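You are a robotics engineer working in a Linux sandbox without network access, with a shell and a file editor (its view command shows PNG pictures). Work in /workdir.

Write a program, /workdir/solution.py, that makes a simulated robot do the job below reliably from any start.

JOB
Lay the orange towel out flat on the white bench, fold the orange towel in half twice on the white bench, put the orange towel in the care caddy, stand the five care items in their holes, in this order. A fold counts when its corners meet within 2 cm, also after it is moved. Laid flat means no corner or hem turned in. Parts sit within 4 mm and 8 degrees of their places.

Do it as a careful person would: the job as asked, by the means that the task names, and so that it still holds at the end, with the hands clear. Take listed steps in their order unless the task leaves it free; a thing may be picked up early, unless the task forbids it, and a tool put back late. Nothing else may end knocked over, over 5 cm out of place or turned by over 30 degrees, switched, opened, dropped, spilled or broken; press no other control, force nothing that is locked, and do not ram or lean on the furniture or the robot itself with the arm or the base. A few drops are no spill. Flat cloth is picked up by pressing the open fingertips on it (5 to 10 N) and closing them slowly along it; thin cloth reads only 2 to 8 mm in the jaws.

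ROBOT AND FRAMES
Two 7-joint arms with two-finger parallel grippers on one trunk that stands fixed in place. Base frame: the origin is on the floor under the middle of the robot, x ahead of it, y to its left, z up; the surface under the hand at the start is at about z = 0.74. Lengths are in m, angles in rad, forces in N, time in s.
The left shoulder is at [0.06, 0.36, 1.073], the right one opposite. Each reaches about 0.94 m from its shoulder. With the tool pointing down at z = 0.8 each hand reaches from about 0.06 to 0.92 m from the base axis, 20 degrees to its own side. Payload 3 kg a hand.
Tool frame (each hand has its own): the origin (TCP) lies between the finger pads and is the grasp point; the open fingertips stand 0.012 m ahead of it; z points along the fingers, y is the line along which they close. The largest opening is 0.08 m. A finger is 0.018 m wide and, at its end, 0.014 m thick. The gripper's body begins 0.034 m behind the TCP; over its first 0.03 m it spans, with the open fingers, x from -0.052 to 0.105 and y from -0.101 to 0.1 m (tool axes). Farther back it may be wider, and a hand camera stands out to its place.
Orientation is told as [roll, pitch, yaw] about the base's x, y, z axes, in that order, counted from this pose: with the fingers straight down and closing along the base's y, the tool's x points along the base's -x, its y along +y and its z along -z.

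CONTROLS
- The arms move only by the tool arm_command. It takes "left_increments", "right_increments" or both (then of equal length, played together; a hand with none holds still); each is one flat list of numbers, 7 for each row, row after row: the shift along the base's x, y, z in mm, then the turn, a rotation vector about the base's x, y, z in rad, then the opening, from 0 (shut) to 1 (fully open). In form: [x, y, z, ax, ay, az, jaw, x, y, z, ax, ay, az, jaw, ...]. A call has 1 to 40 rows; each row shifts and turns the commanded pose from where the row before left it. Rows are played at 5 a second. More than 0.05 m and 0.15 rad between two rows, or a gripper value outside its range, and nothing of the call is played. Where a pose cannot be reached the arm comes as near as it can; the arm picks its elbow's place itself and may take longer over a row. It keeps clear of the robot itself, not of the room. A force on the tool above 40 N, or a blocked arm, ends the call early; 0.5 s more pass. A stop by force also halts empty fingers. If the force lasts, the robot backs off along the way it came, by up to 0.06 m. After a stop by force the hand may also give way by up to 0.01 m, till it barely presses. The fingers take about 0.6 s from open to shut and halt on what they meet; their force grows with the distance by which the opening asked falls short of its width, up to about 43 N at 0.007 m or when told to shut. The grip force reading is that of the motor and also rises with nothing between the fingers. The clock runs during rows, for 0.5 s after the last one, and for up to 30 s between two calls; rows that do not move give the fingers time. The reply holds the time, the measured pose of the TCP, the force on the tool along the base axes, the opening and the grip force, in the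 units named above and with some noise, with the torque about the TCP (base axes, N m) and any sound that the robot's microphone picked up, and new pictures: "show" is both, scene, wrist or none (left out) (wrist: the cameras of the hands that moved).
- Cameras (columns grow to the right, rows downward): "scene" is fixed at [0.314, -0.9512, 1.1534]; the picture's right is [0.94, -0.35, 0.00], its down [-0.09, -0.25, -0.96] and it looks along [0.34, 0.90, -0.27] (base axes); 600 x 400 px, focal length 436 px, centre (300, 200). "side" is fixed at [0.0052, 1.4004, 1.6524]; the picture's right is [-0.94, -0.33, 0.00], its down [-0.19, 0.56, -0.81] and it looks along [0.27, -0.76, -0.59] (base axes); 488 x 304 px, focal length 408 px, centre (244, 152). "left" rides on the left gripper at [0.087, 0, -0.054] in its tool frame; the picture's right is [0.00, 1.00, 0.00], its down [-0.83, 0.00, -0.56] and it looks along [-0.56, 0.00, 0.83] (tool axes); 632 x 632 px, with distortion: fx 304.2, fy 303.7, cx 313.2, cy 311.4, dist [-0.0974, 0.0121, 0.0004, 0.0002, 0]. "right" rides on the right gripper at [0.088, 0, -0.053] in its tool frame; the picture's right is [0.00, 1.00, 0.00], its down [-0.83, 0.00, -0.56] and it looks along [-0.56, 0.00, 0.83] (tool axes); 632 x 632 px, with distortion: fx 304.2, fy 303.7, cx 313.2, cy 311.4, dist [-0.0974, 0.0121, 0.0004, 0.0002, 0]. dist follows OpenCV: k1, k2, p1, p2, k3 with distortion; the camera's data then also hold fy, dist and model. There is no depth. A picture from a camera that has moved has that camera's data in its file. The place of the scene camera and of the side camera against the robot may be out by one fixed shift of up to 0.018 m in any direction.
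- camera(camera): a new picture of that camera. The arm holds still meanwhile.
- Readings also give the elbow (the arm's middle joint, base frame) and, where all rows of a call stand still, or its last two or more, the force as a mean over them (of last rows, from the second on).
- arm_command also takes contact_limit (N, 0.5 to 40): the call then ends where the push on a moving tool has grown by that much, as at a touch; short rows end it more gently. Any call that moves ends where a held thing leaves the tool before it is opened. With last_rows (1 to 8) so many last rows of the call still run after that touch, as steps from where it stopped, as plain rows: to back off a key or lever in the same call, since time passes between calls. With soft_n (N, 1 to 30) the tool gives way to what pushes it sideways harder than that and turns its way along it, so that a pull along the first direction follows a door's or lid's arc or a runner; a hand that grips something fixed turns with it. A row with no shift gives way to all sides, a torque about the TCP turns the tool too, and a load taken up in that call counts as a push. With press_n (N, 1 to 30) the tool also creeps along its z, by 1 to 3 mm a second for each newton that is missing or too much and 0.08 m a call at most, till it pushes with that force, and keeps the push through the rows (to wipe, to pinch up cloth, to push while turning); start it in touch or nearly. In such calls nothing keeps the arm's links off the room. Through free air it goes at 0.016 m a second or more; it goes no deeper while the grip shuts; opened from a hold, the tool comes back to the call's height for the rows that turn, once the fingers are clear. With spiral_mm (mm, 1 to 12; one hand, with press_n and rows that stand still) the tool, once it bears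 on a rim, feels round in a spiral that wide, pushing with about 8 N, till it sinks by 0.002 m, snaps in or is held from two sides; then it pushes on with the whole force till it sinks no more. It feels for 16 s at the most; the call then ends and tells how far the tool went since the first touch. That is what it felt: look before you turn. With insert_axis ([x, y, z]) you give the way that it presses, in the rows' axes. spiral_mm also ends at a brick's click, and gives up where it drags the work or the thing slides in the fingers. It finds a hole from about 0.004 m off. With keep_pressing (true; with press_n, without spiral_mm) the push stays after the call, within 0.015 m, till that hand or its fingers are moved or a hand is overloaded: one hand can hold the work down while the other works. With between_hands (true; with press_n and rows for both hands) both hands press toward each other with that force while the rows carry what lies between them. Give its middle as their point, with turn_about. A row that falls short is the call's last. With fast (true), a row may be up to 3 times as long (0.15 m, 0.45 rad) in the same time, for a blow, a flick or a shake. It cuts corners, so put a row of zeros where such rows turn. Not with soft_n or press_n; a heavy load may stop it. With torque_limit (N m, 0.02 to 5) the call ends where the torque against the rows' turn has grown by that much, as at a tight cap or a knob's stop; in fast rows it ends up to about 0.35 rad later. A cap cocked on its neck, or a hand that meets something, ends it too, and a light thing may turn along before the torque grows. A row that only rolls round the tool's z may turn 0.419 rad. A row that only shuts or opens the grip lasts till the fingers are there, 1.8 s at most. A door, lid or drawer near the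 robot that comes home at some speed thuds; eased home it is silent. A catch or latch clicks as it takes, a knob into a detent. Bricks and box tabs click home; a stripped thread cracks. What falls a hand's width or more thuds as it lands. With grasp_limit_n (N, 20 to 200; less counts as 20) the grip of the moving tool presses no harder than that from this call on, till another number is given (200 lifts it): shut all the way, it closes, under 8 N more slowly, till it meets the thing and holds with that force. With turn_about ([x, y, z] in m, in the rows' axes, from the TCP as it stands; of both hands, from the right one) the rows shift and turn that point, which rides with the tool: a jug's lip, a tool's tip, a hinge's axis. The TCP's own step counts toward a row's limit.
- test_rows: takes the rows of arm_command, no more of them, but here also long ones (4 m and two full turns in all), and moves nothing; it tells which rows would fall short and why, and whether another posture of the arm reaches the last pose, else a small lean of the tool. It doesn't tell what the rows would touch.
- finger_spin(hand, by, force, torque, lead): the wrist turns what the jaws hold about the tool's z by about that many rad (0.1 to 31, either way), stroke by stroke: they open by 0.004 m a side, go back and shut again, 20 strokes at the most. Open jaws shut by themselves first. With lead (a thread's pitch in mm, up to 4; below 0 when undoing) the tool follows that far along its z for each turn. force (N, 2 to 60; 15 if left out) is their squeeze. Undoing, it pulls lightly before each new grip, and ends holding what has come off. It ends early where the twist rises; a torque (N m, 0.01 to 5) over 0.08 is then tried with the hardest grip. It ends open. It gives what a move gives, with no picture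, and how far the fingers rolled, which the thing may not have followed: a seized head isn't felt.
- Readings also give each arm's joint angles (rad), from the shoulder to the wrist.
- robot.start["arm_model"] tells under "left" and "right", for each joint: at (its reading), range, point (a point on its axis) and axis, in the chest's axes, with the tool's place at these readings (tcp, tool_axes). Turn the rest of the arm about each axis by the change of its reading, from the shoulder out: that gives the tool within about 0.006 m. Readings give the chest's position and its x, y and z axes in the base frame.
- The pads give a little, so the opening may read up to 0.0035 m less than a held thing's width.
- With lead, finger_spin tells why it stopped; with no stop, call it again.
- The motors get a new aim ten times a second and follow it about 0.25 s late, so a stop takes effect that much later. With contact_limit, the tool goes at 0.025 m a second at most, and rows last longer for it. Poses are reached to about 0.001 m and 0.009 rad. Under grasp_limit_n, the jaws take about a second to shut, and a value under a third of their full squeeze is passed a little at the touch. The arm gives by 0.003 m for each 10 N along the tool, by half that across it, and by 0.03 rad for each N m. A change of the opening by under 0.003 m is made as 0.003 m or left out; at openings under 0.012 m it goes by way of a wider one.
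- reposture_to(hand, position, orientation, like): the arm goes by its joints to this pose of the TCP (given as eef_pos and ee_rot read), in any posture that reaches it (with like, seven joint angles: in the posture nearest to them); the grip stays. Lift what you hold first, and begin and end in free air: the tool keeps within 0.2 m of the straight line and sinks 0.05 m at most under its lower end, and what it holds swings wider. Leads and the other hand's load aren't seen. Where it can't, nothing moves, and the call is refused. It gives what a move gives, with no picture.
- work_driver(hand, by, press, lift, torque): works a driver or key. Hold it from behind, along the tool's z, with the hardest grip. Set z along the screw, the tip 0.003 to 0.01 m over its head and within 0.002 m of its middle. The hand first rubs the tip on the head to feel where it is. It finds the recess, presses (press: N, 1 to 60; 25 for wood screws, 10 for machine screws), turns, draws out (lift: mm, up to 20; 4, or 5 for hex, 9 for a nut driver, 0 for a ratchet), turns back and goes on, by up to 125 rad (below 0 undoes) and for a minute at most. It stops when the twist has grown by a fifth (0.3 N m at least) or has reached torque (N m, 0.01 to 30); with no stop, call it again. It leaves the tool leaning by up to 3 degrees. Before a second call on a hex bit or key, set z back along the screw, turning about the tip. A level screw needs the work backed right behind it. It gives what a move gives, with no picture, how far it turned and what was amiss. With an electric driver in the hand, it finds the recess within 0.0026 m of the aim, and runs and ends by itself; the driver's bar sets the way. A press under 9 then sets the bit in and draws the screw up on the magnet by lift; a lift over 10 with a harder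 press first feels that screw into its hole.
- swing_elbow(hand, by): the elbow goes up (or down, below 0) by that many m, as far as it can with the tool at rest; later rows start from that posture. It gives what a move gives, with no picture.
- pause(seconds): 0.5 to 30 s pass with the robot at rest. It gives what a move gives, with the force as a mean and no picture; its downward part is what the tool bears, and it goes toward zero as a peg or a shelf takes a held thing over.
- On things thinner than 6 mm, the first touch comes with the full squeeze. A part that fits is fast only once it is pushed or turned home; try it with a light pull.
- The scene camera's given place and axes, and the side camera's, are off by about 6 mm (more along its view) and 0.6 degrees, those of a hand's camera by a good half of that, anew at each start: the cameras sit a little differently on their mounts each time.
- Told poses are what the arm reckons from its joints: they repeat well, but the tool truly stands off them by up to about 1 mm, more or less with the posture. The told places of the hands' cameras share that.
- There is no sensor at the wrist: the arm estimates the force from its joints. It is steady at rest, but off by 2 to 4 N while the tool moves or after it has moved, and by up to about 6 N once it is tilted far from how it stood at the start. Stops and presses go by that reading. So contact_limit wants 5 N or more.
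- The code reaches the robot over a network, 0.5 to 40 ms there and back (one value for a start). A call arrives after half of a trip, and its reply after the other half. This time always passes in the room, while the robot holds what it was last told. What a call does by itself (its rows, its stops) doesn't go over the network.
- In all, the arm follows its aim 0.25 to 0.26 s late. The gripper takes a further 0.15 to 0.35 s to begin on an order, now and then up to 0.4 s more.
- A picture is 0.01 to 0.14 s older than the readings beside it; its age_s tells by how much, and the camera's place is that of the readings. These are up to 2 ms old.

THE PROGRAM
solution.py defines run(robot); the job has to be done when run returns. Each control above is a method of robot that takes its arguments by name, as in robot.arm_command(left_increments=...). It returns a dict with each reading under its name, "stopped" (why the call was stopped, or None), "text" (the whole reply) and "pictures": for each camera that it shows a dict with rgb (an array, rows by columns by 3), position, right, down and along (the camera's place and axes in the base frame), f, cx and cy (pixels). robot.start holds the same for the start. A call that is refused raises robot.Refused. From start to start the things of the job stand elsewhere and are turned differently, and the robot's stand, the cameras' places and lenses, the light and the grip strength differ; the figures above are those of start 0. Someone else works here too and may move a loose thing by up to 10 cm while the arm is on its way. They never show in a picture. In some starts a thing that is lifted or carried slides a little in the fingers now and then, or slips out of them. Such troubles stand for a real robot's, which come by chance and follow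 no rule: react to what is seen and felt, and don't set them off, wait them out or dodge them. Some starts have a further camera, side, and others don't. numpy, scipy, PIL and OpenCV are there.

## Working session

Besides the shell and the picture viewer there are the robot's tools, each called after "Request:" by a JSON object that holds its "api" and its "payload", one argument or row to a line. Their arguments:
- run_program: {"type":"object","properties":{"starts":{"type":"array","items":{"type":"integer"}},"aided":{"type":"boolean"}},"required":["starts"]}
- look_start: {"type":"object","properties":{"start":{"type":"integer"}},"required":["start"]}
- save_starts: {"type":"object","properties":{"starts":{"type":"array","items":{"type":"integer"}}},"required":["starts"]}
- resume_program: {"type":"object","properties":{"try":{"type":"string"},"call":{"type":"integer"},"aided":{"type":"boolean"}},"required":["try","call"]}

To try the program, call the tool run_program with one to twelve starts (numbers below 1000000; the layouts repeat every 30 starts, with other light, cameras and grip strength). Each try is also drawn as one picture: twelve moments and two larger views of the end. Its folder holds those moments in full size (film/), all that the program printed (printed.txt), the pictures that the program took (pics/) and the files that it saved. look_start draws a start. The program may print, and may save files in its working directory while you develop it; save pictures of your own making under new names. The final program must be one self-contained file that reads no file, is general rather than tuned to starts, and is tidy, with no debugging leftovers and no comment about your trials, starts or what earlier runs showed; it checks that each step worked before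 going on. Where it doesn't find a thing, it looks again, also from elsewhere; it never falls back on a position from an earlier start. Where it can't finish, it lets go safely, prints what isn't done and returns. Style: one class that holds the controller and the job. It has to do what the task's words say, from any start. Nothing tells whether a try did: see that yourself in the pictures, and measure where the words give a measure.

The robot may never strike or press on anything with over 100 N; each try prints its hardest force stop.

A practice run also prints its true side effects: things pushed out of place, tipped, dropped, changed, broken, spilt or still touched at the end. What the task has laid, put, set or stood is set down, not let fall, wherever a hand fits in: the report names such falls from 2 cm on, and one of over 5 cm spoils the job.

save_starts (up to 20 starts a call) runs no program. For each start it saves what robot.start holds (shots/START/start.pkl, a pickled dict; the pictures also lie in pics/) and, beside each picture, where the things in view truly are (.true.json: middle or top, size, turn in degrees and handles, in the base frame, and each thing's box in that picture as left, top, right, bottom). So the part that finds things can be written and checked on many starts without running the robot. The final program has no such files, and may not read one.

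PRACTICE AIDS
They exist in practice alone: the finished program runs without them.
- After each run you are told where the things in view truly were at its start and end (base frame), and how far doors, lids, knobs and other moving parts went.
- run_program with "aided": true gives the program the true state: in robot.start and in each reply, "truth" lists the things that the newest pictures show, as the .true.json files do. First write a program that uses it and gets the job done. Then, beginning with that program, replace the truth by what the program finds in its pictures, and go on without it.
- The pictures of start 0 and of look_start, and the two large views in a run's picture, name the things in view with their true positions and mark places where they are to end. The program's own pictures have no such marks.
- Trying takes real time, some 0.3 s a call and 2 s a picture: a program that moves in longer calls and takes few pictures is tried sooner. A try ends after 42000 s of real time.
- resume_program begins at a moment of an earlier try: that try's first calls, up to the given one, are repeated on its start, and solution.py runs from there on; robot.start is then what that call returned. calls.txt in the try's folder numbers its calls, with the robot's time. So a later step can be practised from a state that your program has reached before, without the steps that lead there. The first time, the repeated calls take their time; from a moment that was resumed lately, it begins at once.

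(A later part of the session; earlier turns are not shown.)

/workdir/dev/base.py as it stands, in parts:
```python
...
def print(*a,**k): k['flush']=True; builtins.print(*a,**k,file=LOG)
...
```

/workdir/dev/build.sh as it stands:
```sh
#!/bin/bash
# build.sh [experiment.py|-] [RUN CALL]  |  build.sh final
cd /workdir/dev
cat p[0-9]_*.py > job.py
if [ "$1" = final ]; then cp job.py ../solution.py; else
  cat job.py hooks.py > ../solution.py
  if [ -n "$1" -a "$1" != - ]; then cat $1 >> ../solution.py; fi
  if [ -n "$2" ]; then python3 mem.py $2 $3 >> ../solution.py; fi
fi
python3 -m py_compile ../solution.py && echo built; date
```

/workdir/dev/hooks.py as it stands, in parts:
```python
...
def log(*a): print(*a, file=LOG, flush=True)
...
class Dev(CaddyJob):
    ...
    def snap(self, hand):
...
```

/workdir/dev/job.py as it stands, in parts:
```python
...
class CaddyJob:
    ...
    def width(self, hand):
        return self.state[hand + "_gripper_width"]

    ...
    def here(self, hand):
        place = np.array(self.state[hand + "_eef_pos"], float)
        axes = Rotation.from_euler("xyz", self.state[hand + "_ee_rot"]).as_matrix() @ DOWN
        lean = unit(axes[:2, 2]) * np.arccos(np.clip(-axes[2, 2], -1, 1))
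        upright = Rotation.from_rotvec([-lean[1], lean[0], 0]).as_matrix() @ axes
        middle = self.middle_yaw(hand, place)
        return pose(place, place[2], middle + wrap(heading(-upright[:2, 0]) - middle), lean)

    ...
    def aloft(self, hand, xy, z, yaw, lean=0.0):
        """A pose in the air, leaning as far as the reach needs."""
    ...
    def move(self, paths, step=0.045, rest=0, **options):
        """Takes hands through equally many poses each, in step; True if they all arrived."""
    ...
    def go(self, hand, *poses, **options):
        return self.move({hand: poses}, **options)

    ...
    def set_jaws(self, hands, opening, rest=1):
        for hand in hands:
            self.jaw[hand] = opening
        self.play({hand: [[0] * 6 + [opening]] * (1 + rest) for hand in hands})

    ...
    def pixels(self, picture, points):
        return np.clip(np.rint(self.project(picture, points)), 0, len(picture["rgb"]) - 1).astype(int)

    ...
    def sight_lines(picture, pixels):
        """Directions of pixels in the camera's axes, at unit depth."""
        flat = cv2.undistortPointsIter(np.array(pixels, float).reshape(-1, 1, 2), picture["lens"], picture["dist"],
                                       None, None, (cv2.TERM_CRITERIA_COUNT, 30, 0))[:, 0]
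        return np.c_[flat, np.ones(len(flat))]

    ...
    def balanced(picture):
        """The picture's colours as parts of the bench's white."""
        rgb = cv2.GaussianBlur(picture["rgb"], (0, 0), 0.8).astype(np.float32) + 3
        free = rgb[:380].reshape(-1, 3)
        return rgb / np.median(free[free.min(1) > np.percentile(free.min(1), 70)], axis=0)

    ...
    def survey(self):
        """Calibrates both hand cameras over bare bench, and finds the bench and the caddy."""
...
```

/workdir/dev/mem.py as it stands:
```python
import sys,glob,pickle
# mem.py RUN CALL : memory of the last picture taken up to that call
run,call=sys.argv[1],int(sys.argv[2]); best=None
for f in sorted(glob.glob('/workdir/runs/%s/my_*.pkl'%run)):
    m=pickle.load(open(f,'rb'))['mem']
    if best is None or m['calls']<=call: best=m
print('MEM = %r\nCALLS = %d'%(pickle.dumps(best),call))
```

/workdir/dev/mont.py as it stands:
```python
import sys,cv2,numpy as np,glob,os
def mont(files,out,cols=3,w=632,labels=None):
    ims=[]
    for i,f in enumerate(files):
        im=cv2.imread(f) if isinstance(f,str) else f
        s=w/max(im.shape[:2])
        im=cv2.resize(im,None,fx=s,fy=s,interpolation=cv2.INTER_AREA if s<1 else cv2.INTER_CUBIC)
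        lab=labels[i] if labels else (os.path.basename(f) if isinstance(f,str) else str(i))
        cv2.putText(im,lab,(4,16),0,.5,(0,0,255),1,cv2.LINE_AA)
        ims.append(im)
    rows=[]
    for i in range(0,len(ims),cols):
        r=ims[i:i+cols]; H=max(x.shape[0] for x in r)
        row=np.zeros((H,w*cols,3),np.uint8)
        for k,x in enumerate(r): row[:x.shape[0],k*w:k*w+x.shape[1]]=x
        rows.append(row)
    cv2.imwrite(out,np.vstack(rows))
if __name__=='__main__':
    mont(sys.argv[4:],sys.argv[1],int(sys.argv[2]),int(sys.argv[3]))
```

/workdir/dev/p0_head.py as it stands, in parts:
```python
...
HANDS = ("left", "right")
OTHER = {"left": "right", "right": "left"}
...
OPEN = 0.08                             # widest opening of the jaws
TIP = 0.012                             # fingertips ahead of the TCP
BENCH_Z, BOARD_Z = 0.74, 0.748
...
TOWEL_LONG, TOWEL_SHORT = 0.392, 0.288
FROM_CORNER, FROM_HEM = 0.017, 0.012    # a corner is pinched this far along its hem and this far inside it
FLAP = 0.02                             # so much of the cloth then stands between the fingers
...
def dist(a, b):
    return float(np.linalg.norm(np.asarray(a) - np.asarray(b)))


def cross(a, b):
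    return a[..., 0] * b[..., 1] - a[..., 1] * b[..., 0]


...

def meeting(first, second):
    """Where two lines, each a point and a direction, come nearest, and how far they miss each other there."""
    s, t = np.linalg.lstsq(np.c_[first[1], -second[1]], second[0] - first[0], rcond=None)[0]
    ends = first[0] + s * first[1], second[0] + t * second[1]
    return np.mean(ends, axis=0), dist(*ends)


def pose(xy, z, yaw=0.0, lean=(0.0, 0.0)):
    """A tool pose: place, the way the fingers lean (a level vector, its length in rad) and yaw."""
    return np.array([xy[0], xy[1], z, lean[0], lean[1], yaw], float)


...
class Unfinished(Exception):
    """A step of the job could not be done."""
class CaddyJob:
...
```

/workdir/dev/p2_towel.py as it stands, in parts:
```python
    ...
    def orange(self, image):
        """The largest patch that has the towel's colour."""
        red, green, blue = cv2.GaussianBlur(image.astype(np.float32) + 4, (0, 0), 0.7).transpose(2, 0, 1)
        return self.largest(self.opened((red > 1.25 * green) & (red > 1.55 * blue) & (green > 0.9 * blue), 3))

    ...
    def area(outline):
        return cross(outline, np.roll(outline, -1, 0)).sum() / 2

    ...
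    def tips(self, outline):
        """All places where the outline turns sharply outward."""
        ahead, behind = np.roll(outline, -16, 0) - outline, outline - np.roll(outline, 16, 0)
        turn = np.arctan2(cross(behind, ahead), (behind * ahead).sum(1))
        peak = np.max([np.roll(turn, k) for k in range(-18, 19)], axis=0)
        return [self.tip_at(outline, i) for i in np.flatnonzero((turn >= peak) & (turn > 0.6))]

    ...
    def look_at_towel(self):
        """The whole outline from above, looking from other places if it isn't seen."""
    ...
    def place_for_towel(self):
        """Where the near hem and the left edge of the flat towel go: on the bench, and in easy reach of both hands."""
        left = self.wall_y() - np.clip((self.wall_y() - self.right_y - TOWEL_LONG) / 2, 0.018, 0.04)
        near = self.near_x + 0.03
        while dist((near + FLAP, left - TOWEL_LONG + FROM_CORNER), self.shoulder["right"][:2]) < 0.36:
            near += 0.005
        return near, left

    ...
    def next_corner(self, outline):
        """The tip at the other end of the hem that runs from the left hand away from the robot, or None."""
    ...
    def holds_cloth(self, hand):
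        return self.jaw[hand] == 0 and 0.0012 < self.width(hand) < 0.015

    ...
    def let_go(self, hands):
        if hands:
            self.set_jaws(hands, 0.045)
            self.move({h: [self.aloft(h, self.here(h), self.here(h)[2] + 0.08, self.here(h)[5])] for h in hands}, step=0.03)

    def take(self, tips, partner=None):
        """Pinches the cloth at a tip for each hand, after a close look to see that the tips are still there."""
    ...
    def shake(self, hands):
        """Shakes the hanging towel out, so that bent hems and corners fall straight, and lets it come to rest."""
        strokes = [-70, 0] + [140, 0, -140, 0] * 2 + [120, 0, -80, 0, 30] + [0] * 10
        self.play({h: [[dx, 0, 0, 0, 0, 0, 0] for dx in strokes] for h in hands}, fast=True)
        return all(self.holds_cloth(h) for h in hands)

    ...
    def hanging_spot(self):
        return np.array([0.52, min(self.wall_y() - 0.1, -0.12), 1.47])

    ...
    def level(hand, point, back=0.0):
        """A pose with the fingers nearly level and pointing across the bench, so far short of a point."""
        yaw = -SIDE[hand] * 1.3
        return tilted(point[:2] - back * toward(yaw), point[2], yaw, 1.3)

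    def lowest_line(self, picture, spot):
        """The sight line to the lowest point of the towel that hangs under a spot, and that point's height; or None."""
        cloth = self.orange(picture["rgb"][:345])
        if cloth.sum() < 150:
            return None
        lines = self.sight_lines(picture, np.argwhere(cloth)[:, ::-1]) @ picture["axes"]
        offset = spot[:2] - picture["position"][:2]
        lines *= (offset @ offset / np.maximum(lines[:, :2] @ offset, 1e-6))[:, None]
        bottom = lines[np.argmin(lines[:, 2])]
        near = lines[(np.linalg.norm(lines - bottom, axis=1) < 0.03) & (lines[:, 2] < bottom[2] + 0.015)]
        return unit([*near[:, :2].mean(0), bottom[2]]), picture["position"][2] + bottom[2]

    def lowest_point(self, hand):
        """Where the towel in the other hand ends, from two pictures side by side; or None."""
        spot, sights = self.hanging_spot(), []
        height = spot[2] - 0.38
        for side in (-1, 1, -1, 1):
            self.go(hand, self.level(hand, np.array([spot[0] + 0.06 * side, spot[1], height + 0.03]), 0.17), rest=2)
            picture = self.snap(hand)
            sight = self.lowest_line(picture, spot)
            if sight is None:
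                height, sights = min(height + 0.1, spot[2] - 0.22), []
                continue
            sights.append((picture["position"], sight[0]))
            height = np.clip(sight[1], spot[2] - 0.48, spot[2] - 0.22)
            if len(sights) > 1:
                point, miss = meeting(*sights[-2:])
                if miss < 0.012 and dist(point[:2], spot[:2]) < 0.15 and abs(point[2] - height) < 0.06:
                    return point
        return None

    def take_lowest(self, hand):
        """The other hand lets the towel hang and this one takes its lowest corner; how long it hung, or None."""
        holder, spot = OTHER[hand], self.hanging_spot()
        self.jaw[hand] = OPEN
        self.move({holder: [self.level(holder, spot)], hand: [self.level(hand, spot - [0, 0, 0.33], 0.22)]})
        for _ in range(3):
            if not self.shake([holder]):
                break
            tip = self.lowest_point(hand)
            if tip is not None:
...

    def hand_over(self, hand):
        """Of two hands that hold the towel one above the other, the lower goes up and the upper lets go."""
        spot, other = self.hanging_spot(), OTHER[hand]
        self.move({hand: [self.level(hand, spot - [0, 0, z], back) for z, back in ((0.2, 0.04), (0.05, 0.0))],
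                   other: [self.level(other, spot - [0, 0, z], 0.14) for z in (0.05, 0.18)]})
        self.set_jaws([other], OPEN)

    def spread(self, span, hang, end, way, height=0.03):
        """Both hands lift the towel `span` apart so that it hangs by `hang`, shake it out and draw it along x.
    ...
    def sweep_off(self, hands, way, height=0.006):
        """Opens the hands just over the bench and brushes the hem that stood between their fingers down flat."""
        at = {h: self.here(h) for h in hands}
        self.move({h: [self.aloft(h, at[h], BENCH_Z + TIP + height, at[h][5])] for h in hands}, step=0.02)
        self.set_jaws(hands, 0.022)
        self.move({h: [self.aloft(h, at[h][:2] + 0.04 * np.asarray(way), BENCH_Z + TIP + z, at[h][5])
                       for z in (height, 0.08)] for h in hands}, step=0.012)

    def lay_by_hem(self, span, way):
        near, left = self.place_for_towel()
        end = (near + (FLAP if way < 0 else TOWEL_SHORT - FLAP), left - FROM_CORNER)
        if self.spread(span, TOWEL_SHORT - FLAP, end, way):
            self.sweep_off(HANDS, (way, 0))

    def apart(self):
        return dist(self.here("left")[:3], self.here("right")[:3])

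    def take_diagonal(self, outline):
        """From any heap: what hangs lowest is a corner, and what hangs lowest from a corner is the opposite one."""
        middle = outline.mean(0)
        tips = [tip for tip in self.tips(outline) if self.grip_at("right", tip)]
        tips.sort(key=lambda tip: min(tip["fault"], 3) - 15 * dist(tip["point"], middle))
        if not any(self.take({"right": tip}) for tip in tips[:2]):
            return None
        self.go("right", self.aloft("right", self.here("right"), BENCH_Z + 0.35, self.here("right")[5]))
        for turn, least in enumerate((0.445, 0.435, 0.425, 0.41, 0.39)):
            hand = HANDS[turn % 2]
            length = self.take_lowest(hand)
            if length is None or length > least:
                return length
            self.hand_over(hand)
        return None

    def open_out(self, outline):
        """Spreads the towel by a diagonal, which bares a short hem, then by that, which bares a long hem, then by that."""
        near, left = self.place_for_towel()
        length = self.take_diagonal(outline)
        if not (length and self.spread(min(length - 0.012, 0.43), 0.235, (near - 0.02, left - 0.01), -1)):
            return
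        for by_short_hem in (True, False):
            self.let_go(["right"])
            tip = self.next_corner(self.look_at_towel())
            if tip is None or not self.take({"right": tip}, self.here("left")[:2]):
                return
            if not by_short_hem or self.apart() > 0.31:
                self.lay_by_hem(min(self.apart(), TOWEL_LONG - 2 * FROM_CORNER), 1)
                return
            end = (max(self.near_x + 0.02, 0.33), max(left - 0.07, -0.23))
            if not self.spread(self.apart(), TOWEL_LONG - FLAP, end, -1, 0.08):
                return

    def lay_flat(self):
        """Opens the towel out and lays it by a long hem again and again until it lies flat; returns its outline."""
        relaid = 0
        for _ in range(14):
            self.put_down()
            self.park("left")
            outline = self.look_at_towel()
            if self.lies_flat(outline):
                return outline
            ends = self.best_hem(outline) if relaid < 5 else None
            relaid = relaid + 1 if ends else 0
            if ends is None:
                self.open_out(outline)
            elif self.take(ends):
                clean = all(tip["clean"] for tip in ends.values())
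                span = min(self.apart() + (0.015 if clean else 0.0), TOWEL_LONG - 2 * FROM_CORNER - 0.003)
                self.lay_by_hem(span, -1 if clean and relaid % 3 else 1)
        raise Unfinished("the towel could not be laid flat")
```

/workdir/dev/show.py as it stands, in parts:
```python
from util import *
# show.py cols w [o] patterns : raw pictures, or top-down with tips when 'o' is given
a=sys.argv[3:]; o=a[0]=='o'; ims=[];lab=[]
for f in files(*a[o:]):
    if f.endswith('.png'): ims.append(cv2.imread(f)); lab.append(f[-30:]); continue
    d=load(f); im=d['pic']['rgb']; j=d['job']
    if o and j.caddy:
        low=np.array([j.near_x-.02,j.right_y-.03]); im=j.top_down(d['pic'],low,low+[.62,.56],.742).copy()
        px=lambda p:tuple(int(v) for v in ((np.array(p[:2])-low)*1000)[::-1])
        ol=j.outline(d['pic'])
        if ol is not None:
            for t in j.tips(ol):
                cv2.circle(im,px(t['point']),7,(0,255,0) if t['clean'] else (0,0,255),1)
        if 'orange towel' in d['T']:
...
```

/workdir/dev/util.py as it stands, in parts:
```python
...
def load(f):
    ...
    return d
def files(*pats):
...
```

```bash
cd /workdir/dev; for s in 13 18 22; do echo "== $s"; grep -E "^[<] |TEXT|PIC.*lowest" ../runs/039_start$s/log.txt | grep -v "calib\|find_" | cut -c1-190 | head -36; done; python3 show.py 8 230 '039_start13/my_*lowest*' '039_start22/my_*lowest*' '039_start18/my_*lowest*'
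```

```text
== 13
< lies_flat False
< best_hem None
< take True t=29 #21 real=43
   PIC 8 #26 left lowest_point ([[0.49, -0.276, 0.997], [0.528, -0.281, 1.103], [0.522, -0.26, 1.479], [0.487, -0.218, 1.222]], 0.1)
   PIC 9 #28 left lowest_point ([[0.512, -0.284, 0.996], [0.544, -0.284, 1.103], [0.522, -0.26, 1.479], [0.499, -0.222, 1.22]], 0.1)
   PIC 10 #30 left lowest_point ([[0.51, -0.287, 0.997], [0.543, -0.287, 1.104], [0.522, -0.26, 1.479], [0.498, -0.224, 1.22]], 0.1)
< lowest_point [ 0.508 -0.286  1.002] t=47 #30 real=112
< take_lowest 0.4510 t=51 #32 real=127
< take_diagonal 0.4510 t=51 #32 real=127
< spread True t=73 #36 real=234
< next_corner tip[ 0.508 -0.327] a92 f0.2 l0.200/0.098
< take True t=92 #46 real=326
      TEXT ['left hand out of reach, approached as far as the arm can: row 2 (row 2: the arm would meet the other arm; short by 0.008 m and 0.0 rad)']
< spread True t=114 #51 real=414
< next_corner tip[ 0.635 -0.183] a93 f0.4 l0.290/0.284
< take True t=134 #62 real=484
      TEXT ['left hand out of reach, approached as far as the arm can: row 2 (row 2: the arm would meet the other arm; short by 0.011 m and 0.0 rad)']
< spread False t=136 #64 real=493
< open_out None t=136 #64 real=493
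      TEXT ['right hand out of reach, approached as far as the arm can: row 4 (row 4: the arm would meet the other arm; short by 0.019 m and 0.0 rad)']
      TEXT ['left hand out of reach, approached as far as the arm can: row 1 (row 1: the arm would meet the other arm; short by 0.007 m and 0.0 rad)']
      TEXT ['left hand out of reach, approached as far as the arm can: row 1 (row 1: the arm would meet the other arm; short by 0.019 m and 0.0 rad)']
== 18
< lies_flat False
< best_hem None
< take True t=28 #20 real=55
   PIC 8 #25 left lowest_point ([[0.564, -0.128, 1.461], [0.575, -0.069, 1.274], [0.548, -0.087, 1.091], [0.501, -0.069, 1.181]], 0.08)
   PIC 9 #27 left lowest_point ([[0.565, -0.127, 1.46], [0.569, -0.078, 1.272], [0.527, -0.106, 1.092], [0.489, -0.081, 1.182]], 0.08)
< lowest_point [ 0.526 -0.054  1.085] t=44 #27 real=122
   PIC 10 #34 left lowest_point ([[0.562, -0.13, 1.459], [0.576, -0.087, 1.274], [0.535, -0.119, 1.092], [0.485, -0.099, 1.182]], 0.09)
   PIC 11 #36 left lowest_point ([[0.562, -0.13, 1.459], [0.575, -0.083, 1.274], [0.524, -0.112, 1.092], [0.476, -0.081, 1.183]], 0.09)
< lowest_point [ 0.526 -0.097  1.092] t=60 #36 real=186
< take_lowest 0.3608 t=64 #38 real=202
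   PIC 12 #44 right lowest_point ([[0.483, -0.163, 1.053], [0.484, -0.069, 1.139], [0.525, -0.141, 1.455], [0.509, -0.097, 1.268]], 0.11)
   PIC 13 #46 right lowest_point ([[0.515, -0.12, 1.052], [0.514, -0.053, 1.143], [0.525, -0.141, 1.454], [0.525, -0.098, 1.265]], 0.1)
   PIC 14 #48 right lowest_point ([[0.498, -0.142, 1.051], [0.495, -0.06, 1.141], [0.526, -0.141, 1.454], [0.524, -0.098, 1.265]], 0.11)
   PIC 15 #50 right lowest_point ([[0.503, -0.131, 1.052], [0.505, -0.056, 1.142], [0.525, -0.141, 1.454], [0.521, -0.099, 1.265]], 0.1)
< lowest_point None t=82 #50 real=274
   PIC 16 #53 right lowest_point ([[0.504, -0.122, 1.052], [0.531, -0.069, 1.142], [0.526, -0.141, 1.455], [0.524, -0.093, 1.263]], 0.1)
   PIC 17 #55 right lowest_point ([[0.511, -0.119, 1.052], [0.499, -0.068, 1.139], [0.526, -0.142, 1.454], [0.515, -0.096, 1.264]], 0.11)
   PIC 18 #57 right lowest_point ([[0.504, -0.121, 1.051], [0.522, -0.073, 1.14], [0.526, -0.141, 1.454], [0.515, -0.094, 1.264]], 0.1)
   PIC 19 #59 right lowest_point ([[0.507, -0.118, 1.052], [0.512, -0.068, 1.14], [0.526, -0.142, 1.454], [0.514, -0.095, 1.264]], 0.1)
< lowest_point None t=94 #59 real=335
   PIC 20 #62 right lowest_point ([[0.518, -0.113, 1.052], [0.537, -0.07, 1.142], [0.527, -0.142, 1.454], [0.534, -0.086, 1.266]], 0.09)
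   PIC 21 #64 right lowest_point ([[0.5, -0.117, 1.051], [0.51, -0.066, 1.139], [0.527, -0.142, 1.453], [0.525, -0.088, 1.266]], 0.1)
   PIC 22 #66 right lowest_point ([[0.498, -0.123, 1.051], [0.525, -0.075, 1.14], [0.527, -0.142, 1.454], [0.524, -0.089, 1.267]], 0.09)
< lowest_point [ 0.507 -0.118  1.07 ] t=106 #66 real=376
< take_lowest 0.3817 t=110 #68 real=389
   PIC 23 #74 left lowest_point ([[0.528, -0.091, 1.437], [0.495, -0.158, 1.312], [0.53, -0.048, 1.078], [0.497, -0.15, 1.138]], 0.1)
   PIC 24 #76 left lowest_point ([[0.529, -0.091, 1.437], [0.497, -0.159, 1.312], [0.545, -0.058, 1.078], [0.498, -0.16, 1.139]], 0.1)
   PIC 25 #78 left lowest_point ([[0.529, -0.091, 1.437], [0.497, -0.159, 1.312], [0.54, -0.06, 1.078], [0.493, -0.158, 1.139]], 0.1)
   PIC 26 #80 left lowest_point ([[0.529, -0.091, 1.437], [0.497, -0.158, 1.312], [0.541, -0.057, 1.078], [0.496, -0.159, 1.139]], 0.1)
< lowest_point [ 0.55  -0.09   1.089] t=127 #80 real=455
< take_lowest 0.3650 t=131 #82 real=467
   PIC 27 #88 right lowest_point ([[0.529, -0.151, 1.06], [0.521, -0.089, 1.16], [0.521, -0.106, 1.442], [0.538, -0.124, 1.246]], 0.12)
   PIC 28 #90 right lowest_point ([[0.517, -0.134, 1.061], [0.507, -0.087, 1.16], [0.521, -0.106, 1.442], [0.528, -0.123, 1.246]], 0.11)
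   PIC 29 #92 right lowest_point ([[0.521, -0.142, 1.06], [0.509, -0.089, 1.16], [0.521, -0.106, 1.441], [0.529, -0.124, 1.246]], 0.12)
   PIC 30 #94 right lowest_point ([[0.518, -0.139, 1.06], [0.507, -0.087, 1.16], [0.521, -0.106, 1.441], [0.528, -0.124, 1.245]], 0.11)
< lowest_point None t=149 #94 real=530
== 22
< lies_flat False
< best_hem None
< take True t=29 #21 real=54
   PIC 8 #26 left lowest_point ([[0.529, -0.091, 1.463], [0.517, -0.141, 1.185], [0.565, -0.081, 1.015], [0.424, -0.084, 1.15]], 0.11)
   PIC 9 #28 left lowest_point ([[0.529, -0.091, 1.463], [0.525, -0.143, 1.185], [0.579, -0.072, 1.017], [0.439, -0.085, 1.146]], 0.11)
   PIC 10 #30 left lowest_point ([[0.529, -0.091, 1.463], [0.523, -0.143, 1.185], [0.578, -0.073, 1.017], [0.435, -0.087, 1.147]], 0.11)
   PIC 11 #32 left lowest_point ([[0.529, -0.091, 1.463], [0.522, -0.143, 1.185], [0.578, -0.074, 1.017], [0.435, -0.085, 1.147]], 0.11)
< lowest_point [ 0.555 -0.063  1.049] t=48 #32 real=124
< take_lowest 0.4086 t=52 #34 real=138
   PIC 12 #40 right lowest_point ([[0.582, -0.193, 1.085], [0.532, -0.142, 1.153], [0.511, -0.138, 1.422], [0.494, -0.11, 1.316]], 0.11)
   PIC 13 #42 right lowest_point ([[0.546, -0.197, 1.084], [0.524, -0.135, 1.152], [0.511, -0.137, 1.422], [0.488, -0.109, 1.317]], 0.1)
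< lowest_point [ 0.546 -0.211  1.085] t=67 #42 real=200
< take_lowest 0.3790 t=70 #44 real=211
   PIC 14 #50 left lowest_point ([[0.511, -0.103, 1.454], [0.48, -0.119, 1.209], [0.462, -0.139, 1.024], [0.492, -0.141, 1.136]], 0.1)
   PIC 15 #52 left lowest_point ([[0.511, -0.104, 1.454], [0.5, -0.111, 1.205], [0.495, -0.13, 1.019], [0.51, -0.134, 1.133]], 0.09)
   PIC 16 #54 left lowest_point ([[0.511, -0.104, 1.454], [0.494, -0.111, 1.206], [0.486, -0.133, 1.02], [0.508, -0.139, 1.133]], 0.1)
< lowest_point [ 0.499 -0.146  1.024] t=86 #54 real=273
< take_lowest 0.4291 t=90 #56 real=289
< take_diagonal 0.4291 t=90 #56 real=289
< spread True t=112 #60 real=387
< next_corner tip[ 0.617 -0.194] a94 f0.5 l0.212/0.062
< take True t=131 #70 real=456
< spread True t=151 #75 real=532
39
```

View /workdir/v/a.png

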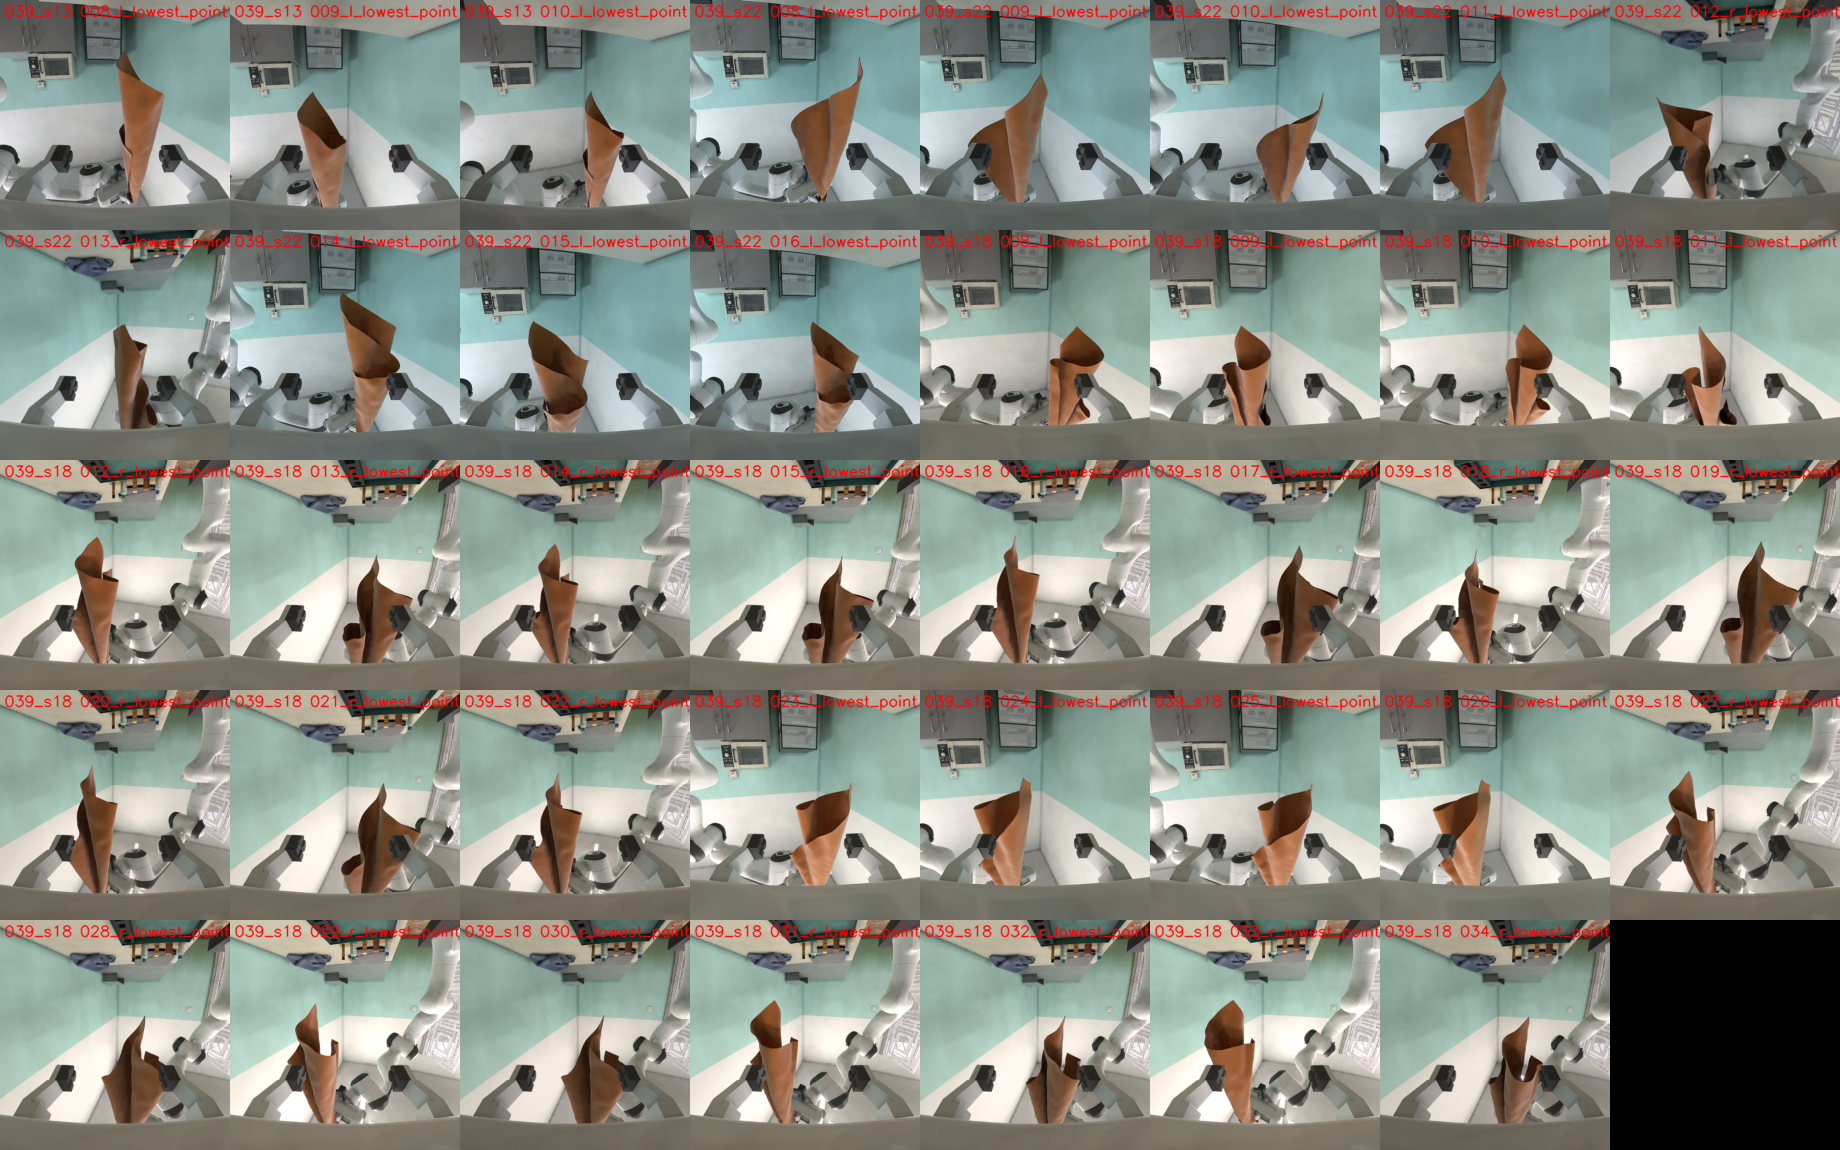

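```bash
cd /workdir/dev; cat > t12.py <<'EOF'
from util import *
ims=[];lab=[]
for f in files(*sys.argv[1:]):
    d=load(f); j=d['job']; p=d['pic']; c=np.array(d['T']['orange towel']['own_corners']); t=c[c[:,2].argmin()]
    u,v=j.pixels(p,t); s=j.lowest_line(p,j.hanging_spot())
    u=np.clip(u,40,590); v=max(v,20)
    im=p['rgb'][v-20:v+60,u-40:u+40]; r,g,b=cv2.GaussianBlur(im.astype(np.float32)+4,(0,0),.7).transpose(2,0,1)
    m=np.dstack([(r>1.25*g)&(r>1.55*b),(r>1.08*g)&(r>1.3*b),(r>0.95*g)&(r>1.15*b)]).astype(np.uint8)*255
    off=t-p['position']; e=off-s[0]*(off@s[0]) if s else np.zeros(3)
    ims.append(np.vstack([im[:,:,::-1],m])); lab.append('%.0f'%(1000*np.linalg.norm(e)))
    print(d['name'][:12], (1000*e).round(0), im[32,38:43].mean(0).round(), end='; ')
mont(ims,'/workdir/v/a.png',14,120,lab)
EOF
python3 t12.py '039*/my_*lowest*'
```

```text
039_s13 008_ [ 3.  2. -4.] [83. 66. 49.]; 039_s13 009_ [ 4. -1. -3.] [83. 56. 31.]; 039_s13 010_ [ 2. -0. -7.] [94. 88. 75.]; 039_s18 008_ [-2. -1. -1.] [116.  66.  33.]; 039_s18 009_ [-3. -0. -1.] [127.  75.  40.]; 039_s18 010_ [-3. -2. -2.] [133.  78.  43.]; 039_s18 011_ [-3. -1. -5.] [161. 127. 106.]; 039_s18 012_ [-3.  1. -0.] [137.  80.  45.]; 039_s18 013_ [ -6.   5. -20.] [119.  97.  79.]; 039_s18 014_ [-2.  1. -1.] [130.  77.  47.]; 039_s18 015_ [ -6.   7. -24.] [191. 177. 163.]; 039_s18 016_ [ -9.   6. -20.] [175. 158. 140.]; 039_s18 017_ [ 1.  1. -7.] [103.  81.  59.]; 039_s18 018_ [ -7.  10. -26.] [181. 180. 163.]; 039_s18 019_ [ 0.  0. -6.] [105.  82.  59.]; 039_s18 020_ [-1.  1. -5.] [162. 122. 100.]; 039_s18 021_ [ -9.   5. -24.] [105.  85.  66.]; 039_s18 022_ [ -4.   3. -13.] [170. 136. 114.]; 039_s18 023_ [ 10.   4. -11.] [176. 141. 116.]; 039_s18 024_ [-3. -1. -2.] [145. 101.  70.]; 039_s18 025_ [  9.   4.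 -11.] [165. 138. 115.]; 039_s18 026_ [-4. -1. -1.] [149. 104.  72.]; 039_s18 027_ [-3.  2. -1.] [152.  99.  70.]; 039_s18 028_ [-10.   5. -19.] [182. 171. 158.]; 039_s18 029_ [-3.  2. -2.] [175. 123.  95.]; 039_s18 030_ [-10.   6. -20.] [203. 196. 183.]; 039_s18 031_ [-3.  2. -0.] [141.  82.  47.]; 039_s18 032_ [ -8.   4. -15.] [222. 211. 197.]; 039_s18 033_ [-2.  1. -0.] [133.  77.  40.]; 039_s18 034_ [-4.  0. -2.] [164. 135. 119.]; 039_s22 008_ [ -1.  -1. -43.] [112. 104.  95.]; 039_s22 009_ [ 0.  0. -4.] [107.  82.  62.]; 039_s22 010_ [ 16.  -0. -39.] [119. 131. 126.]; 039_s22 011_ [ 20.   1. -30.] [106.  83.  64.]; 039_s22 012_ [10. -8. -9.] [117. 146. 143.]; 039_s22 013_ [-2.  1. -1.] [82. 59. 37.]; 039_s22 014_ [-6. -1. -2.] [85. 60. 37.]; 039_s22 015_ [-5.  0. -2.] [84. 56. 30.]; 039_s22 016_ [-6. -3. -3.] [87. 63. 41.]; 
```

View /workdir/v/a.png

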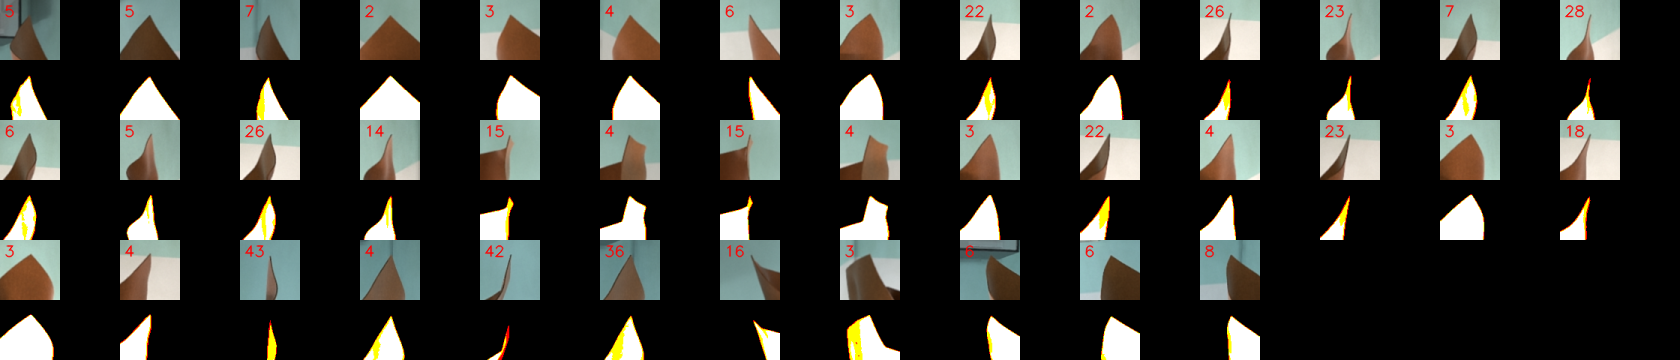

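```bash
cd /workdir/dev; python3 - <<'EOF'
s=open('p2_towel.py').read()
a=s.index('    def lowest_line(self'); b=s.index('    def hand_over(self')
s=s[:a]+'''    def lowest_line(self, picture, spot):
        """The sight line to the lowest point of the towel that hangs under a spot, or None."""
        sure = self.orange(picture["rgb"][:345])
        if sure.sum() < 150:
            return None
        red, green, blue = self.balanced(picture)[:345].transpose(2, 0, 1)      # seen edge on, the cloth is paler
        labels = cv2.connectedComponents((sure | (red > 1.04 * green) & (red > 1.2 * blue)).astype(np.uint8))[1]
        cloth = (labels == labels[sure][0]) & (cv2.distanceTransform((~sure).astype(np.uint8), cv2.DIST_L2, 3) < 60)
        lines = self.sight_lines(picture, np.argwhere(cloth)[:, ::-1]) @ picture["axes"]
        offset = spot[:2] - picture["position"][:2]
        lines *= (offset @ offset / np.maximum(lines[:, :2] @ offset, 1e-6))[:, None]
        bottom = lines[np.argmin(lines[:, 2])]
        near = lines[(np.linalg.norm(lines - bottom, axis=1) < 0.03) & (lines[:, 2] < bottom[2] + 0.015)]
        return np.r_[near[:, :2].mean(0), bottom[2]]

    def lowest_point(self, hand):
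        """Where the towel in the other hand ends, from two pictures side by side; or None."""
        spot, sights = self.hanging_spot(), []
        height = spot[2] - 0.38
        for side in (-1, 1, -1, 1):
            self.go(hand, self.level(hand, np.array([spot[0] + 0.06 * side, spot[1], height + 0.03]), 0.17),
                    rest=2 if sights else 15)
            picture = self.snap(hand)
            line = self.lowest_line(picture, spot)
            if line is None:
                height, sights = min(height + 0.1, spot[2] - 0.22), []
                continue
            sights.append((picture["position"], line))
            height = np.clip(picture["position"][2] + line[2], spot[2] - 0.48, spot[2] - 0.22)
            if len(sights) > 1:
                (a, u), (b, v) = sights[-2:]
                ends = a + u * cross(b - a, v) / cross(u, v), b + v * cross(b - a, u) / cross(u, v)
                if dist(*ends) < 0.035 and dist(ends[0][:2], spot[:2]) < 0.15:
                    return min(ends, key=lambda end: end[2])
        return None

    def take_lowest(self, hand):
        """The other hand lets the towel hang, and this one takes its lowest corner."""
        holder, spot = OTHER[hand], self.hanging_spot()
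        self.jaw[hand], self.twist[hand] = OPEN, 0.0
        self.move({holder: [self.level(holder, spot)], hand: [self.level(hand, spot - [0, 0, 0.33], 0.22)]})
        for _ in range(3):
            if not self.shake([holder]):
                break
            tip = self.lowest_point(hand)
            if tip is not None:
                grip = tip + [0, 0, 0.016]
                self.go(hand, self.level(hand, grip, 0.08), self.level(hand, grip, -0.002), step=0.025)
                self.set_jaws([hand], 0.0)
                if self.holds_cloth(hand):
                    return True
                self.set_jaws([hand], OPEN)
                self.go(hand, self.level(hand, grip, 0.22))
        return False

'''+s[b:]
a=s.index('        if not any(self.take({"right": tip}) for tip in tips[:2]):'); b=s.index('    def lay_flat(self):')
s=s[:a]+'''        if not any(self.take({"right": tip}) for tip in tips[:2]):
            return False
        self.go("right", self.aloft("right", self.here("right"), BENCH_Z + 0.35, self.here("right")[5]))
        if not self.take_lowest("left"):
            return False
        self.hand_over("left")
        return self.take_lowest("right")

    def open_out(self, outline):
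        """Spreads the towel by a diagonal, which bares a short hem, then by that, which bares a long hem, then by that."""
        near, left = self.place_for_towel()
        if not (self.take_diagonal(outline) and self.spread(0.438, 0.235, (near - 0.02, left - 0.01), -1)):
            return
        for by_short_hem in (True, False):
            self.let_go(["right"])
            at = self.here("left")
            if not by_short_hem and at[1] < -0.09:
                self.go("left", self.aloft("left", (at[0] + 0.035, -0.09), at[2] + 0.03, at[5]), step=0.02)
            tip = self.next_corner(self.look_at_towel())
            if tip is None or not self.take({"right": tip}, self.here("left")[:2]):
                return
            if not by_short_hem or self.apart() > 0.31:
                self.lay_by_hem(min(self.apart(), TOWEL_LONG - 2 * FROM_CORNER), 1)
                return
            end = (max(self.near_x + 0.02, 0.33), max(left - 0.07, -0.21))
            if not self.spread(self.apart(), TOWEL_LONG - FLAP, end, -1, 0.08):
                return

'''+s[b:]
open('p2_towel.py','w').write(s)
h=open('p0_head.py').read()
a=h.index('def meeting('); b=h.index('def pose(xy')
open('p0_head.py','w').write(h[:a]+h[b:])
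EOF
sed -i 's/e=off-s\[0\]\*(off@s\[0\]) if s else/s=unit(s) if s is not None else None; e=off-s*(off@s) if s is not None else/' t12.py; ./build.sh >/dev/null; python3 t12.py '039*/my_*lowest*' | tr ';' '\n' | awk -F'[][]' '{printf "[%s] ", $2}'
cat > e18.py <<'EOF'
RNG = np.random.default_rng()
def vrelease(self, hands, way):
    v = int(RNG.integers(4)); way = np.asarray(way, float)
    log('RELEASE v%d way%+d bite%.0f/%.0f w %.1f %.1f' % (v, way[0], 1000 * FROM_HEM + 500 * PINCH_GAP, 1000 * PINCH_GAP, *[1000 * self.width(h) for h in HANDS]))
    at = {h: self.here(h) for h in hands}
    if v == 0: return CaddyJob.sweep_off(self, hands, way)
    if v == 1:
        self.set_jaws(hands, 0.04)
        self.move({h: [self.aloft(h, at[h], BENCH_Z + 0.1, at[h][5])] for h in hands}, step=0.02)
    if v == 2:
        self.set_jaws(hands, 0.03)
        self.move({h: [self.aloft(h, at[h][:2] + d * way, BENCH_Z + z, at[h][5]) for d, z in ((0.04, 0.032), (0.04, 0.1))] for h in hands}, step=0.012)
    if v == 3:
        self.move({h: [self.aloft(h, at[h], BENCH_Z + TIP + 0.006, at[h][5])] for h in hands}, step=0.02)
        self.set_jaws(hands, 0.05)
        self.move({h: [self.aloft(h, at[h], BENCH_Z + 0.1, at[h][5])] for h in hands}, step=0.02)
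Dev.sweep_off = vrelease
def experiment(job):
    job.survey()
    orig = Dev.look_at_towel
    def limited(self, *a):
        global FROM_HEM, PINCH_GAP
        if self.state['time_s'] > 520: raise Unfinished('time')
        o = orig(self, *a)
        FROM_HEM, PINCH_GAP = [(0.012, 0.04), (0.006, 0.03), (0.002, 0.04)][int(RNG.integers(3))] if self.area(o) > 0.1 else (0.012, 0.04)
        return o
    Dev.look_at_towel = limited
    flat = Dev.lies_flat
    Dev.lies_flat = lambda self, o: flat(self, o) and False
    job.lay_flat()
EOF
sed -i 's/if relaid < 5 else None/if relaid < 8 else None/; s/clean and relaid % 3 else/clean and relaid % 4 else/' p2_towel.py; ./build.sh e18.py
```

```text
[ 3.  1. -1.] [ 4. -0. -2.] [ 2.  1. -3.] [-2. -1. -0.] [-3. -0.  0.] [-3. -2. -1.] [-2. -0. -1.] [-3.  1.  1.] [-0.  0. -3.] [-2.  1. -0.] [-2.  1. -5.] [-2.  1. -3.] [ 0.  0. -0.] [-3.  3. -9.] [-1. -0. -1.] [-1.  1. -1.] [-0.  0. -1.] [-2.  1. -2.] [-0. -0. -1.] [-3. -1. -1.] [ 0.  0. -1.] [-4. -1. -0.] [-3.  2. -0.] [-3.  0. -2.] [-2.  1. -0.] [-3.  0. -2.] [-3.  2.  0.] [-3.  0. -2.] [-2.  1. -0.] [-3. -0. -0.] [-1. -0. -2.] [0. 0. 0.] [ 1. -1. -6.] [ 1.  0. -1.] [ 7. -5. -6.] [-5.  1.  1.] [-5. -1. -1.] [-5.  0. -0.] [-6. -2. -1.] [] built
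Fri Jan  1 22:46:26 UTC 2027
```

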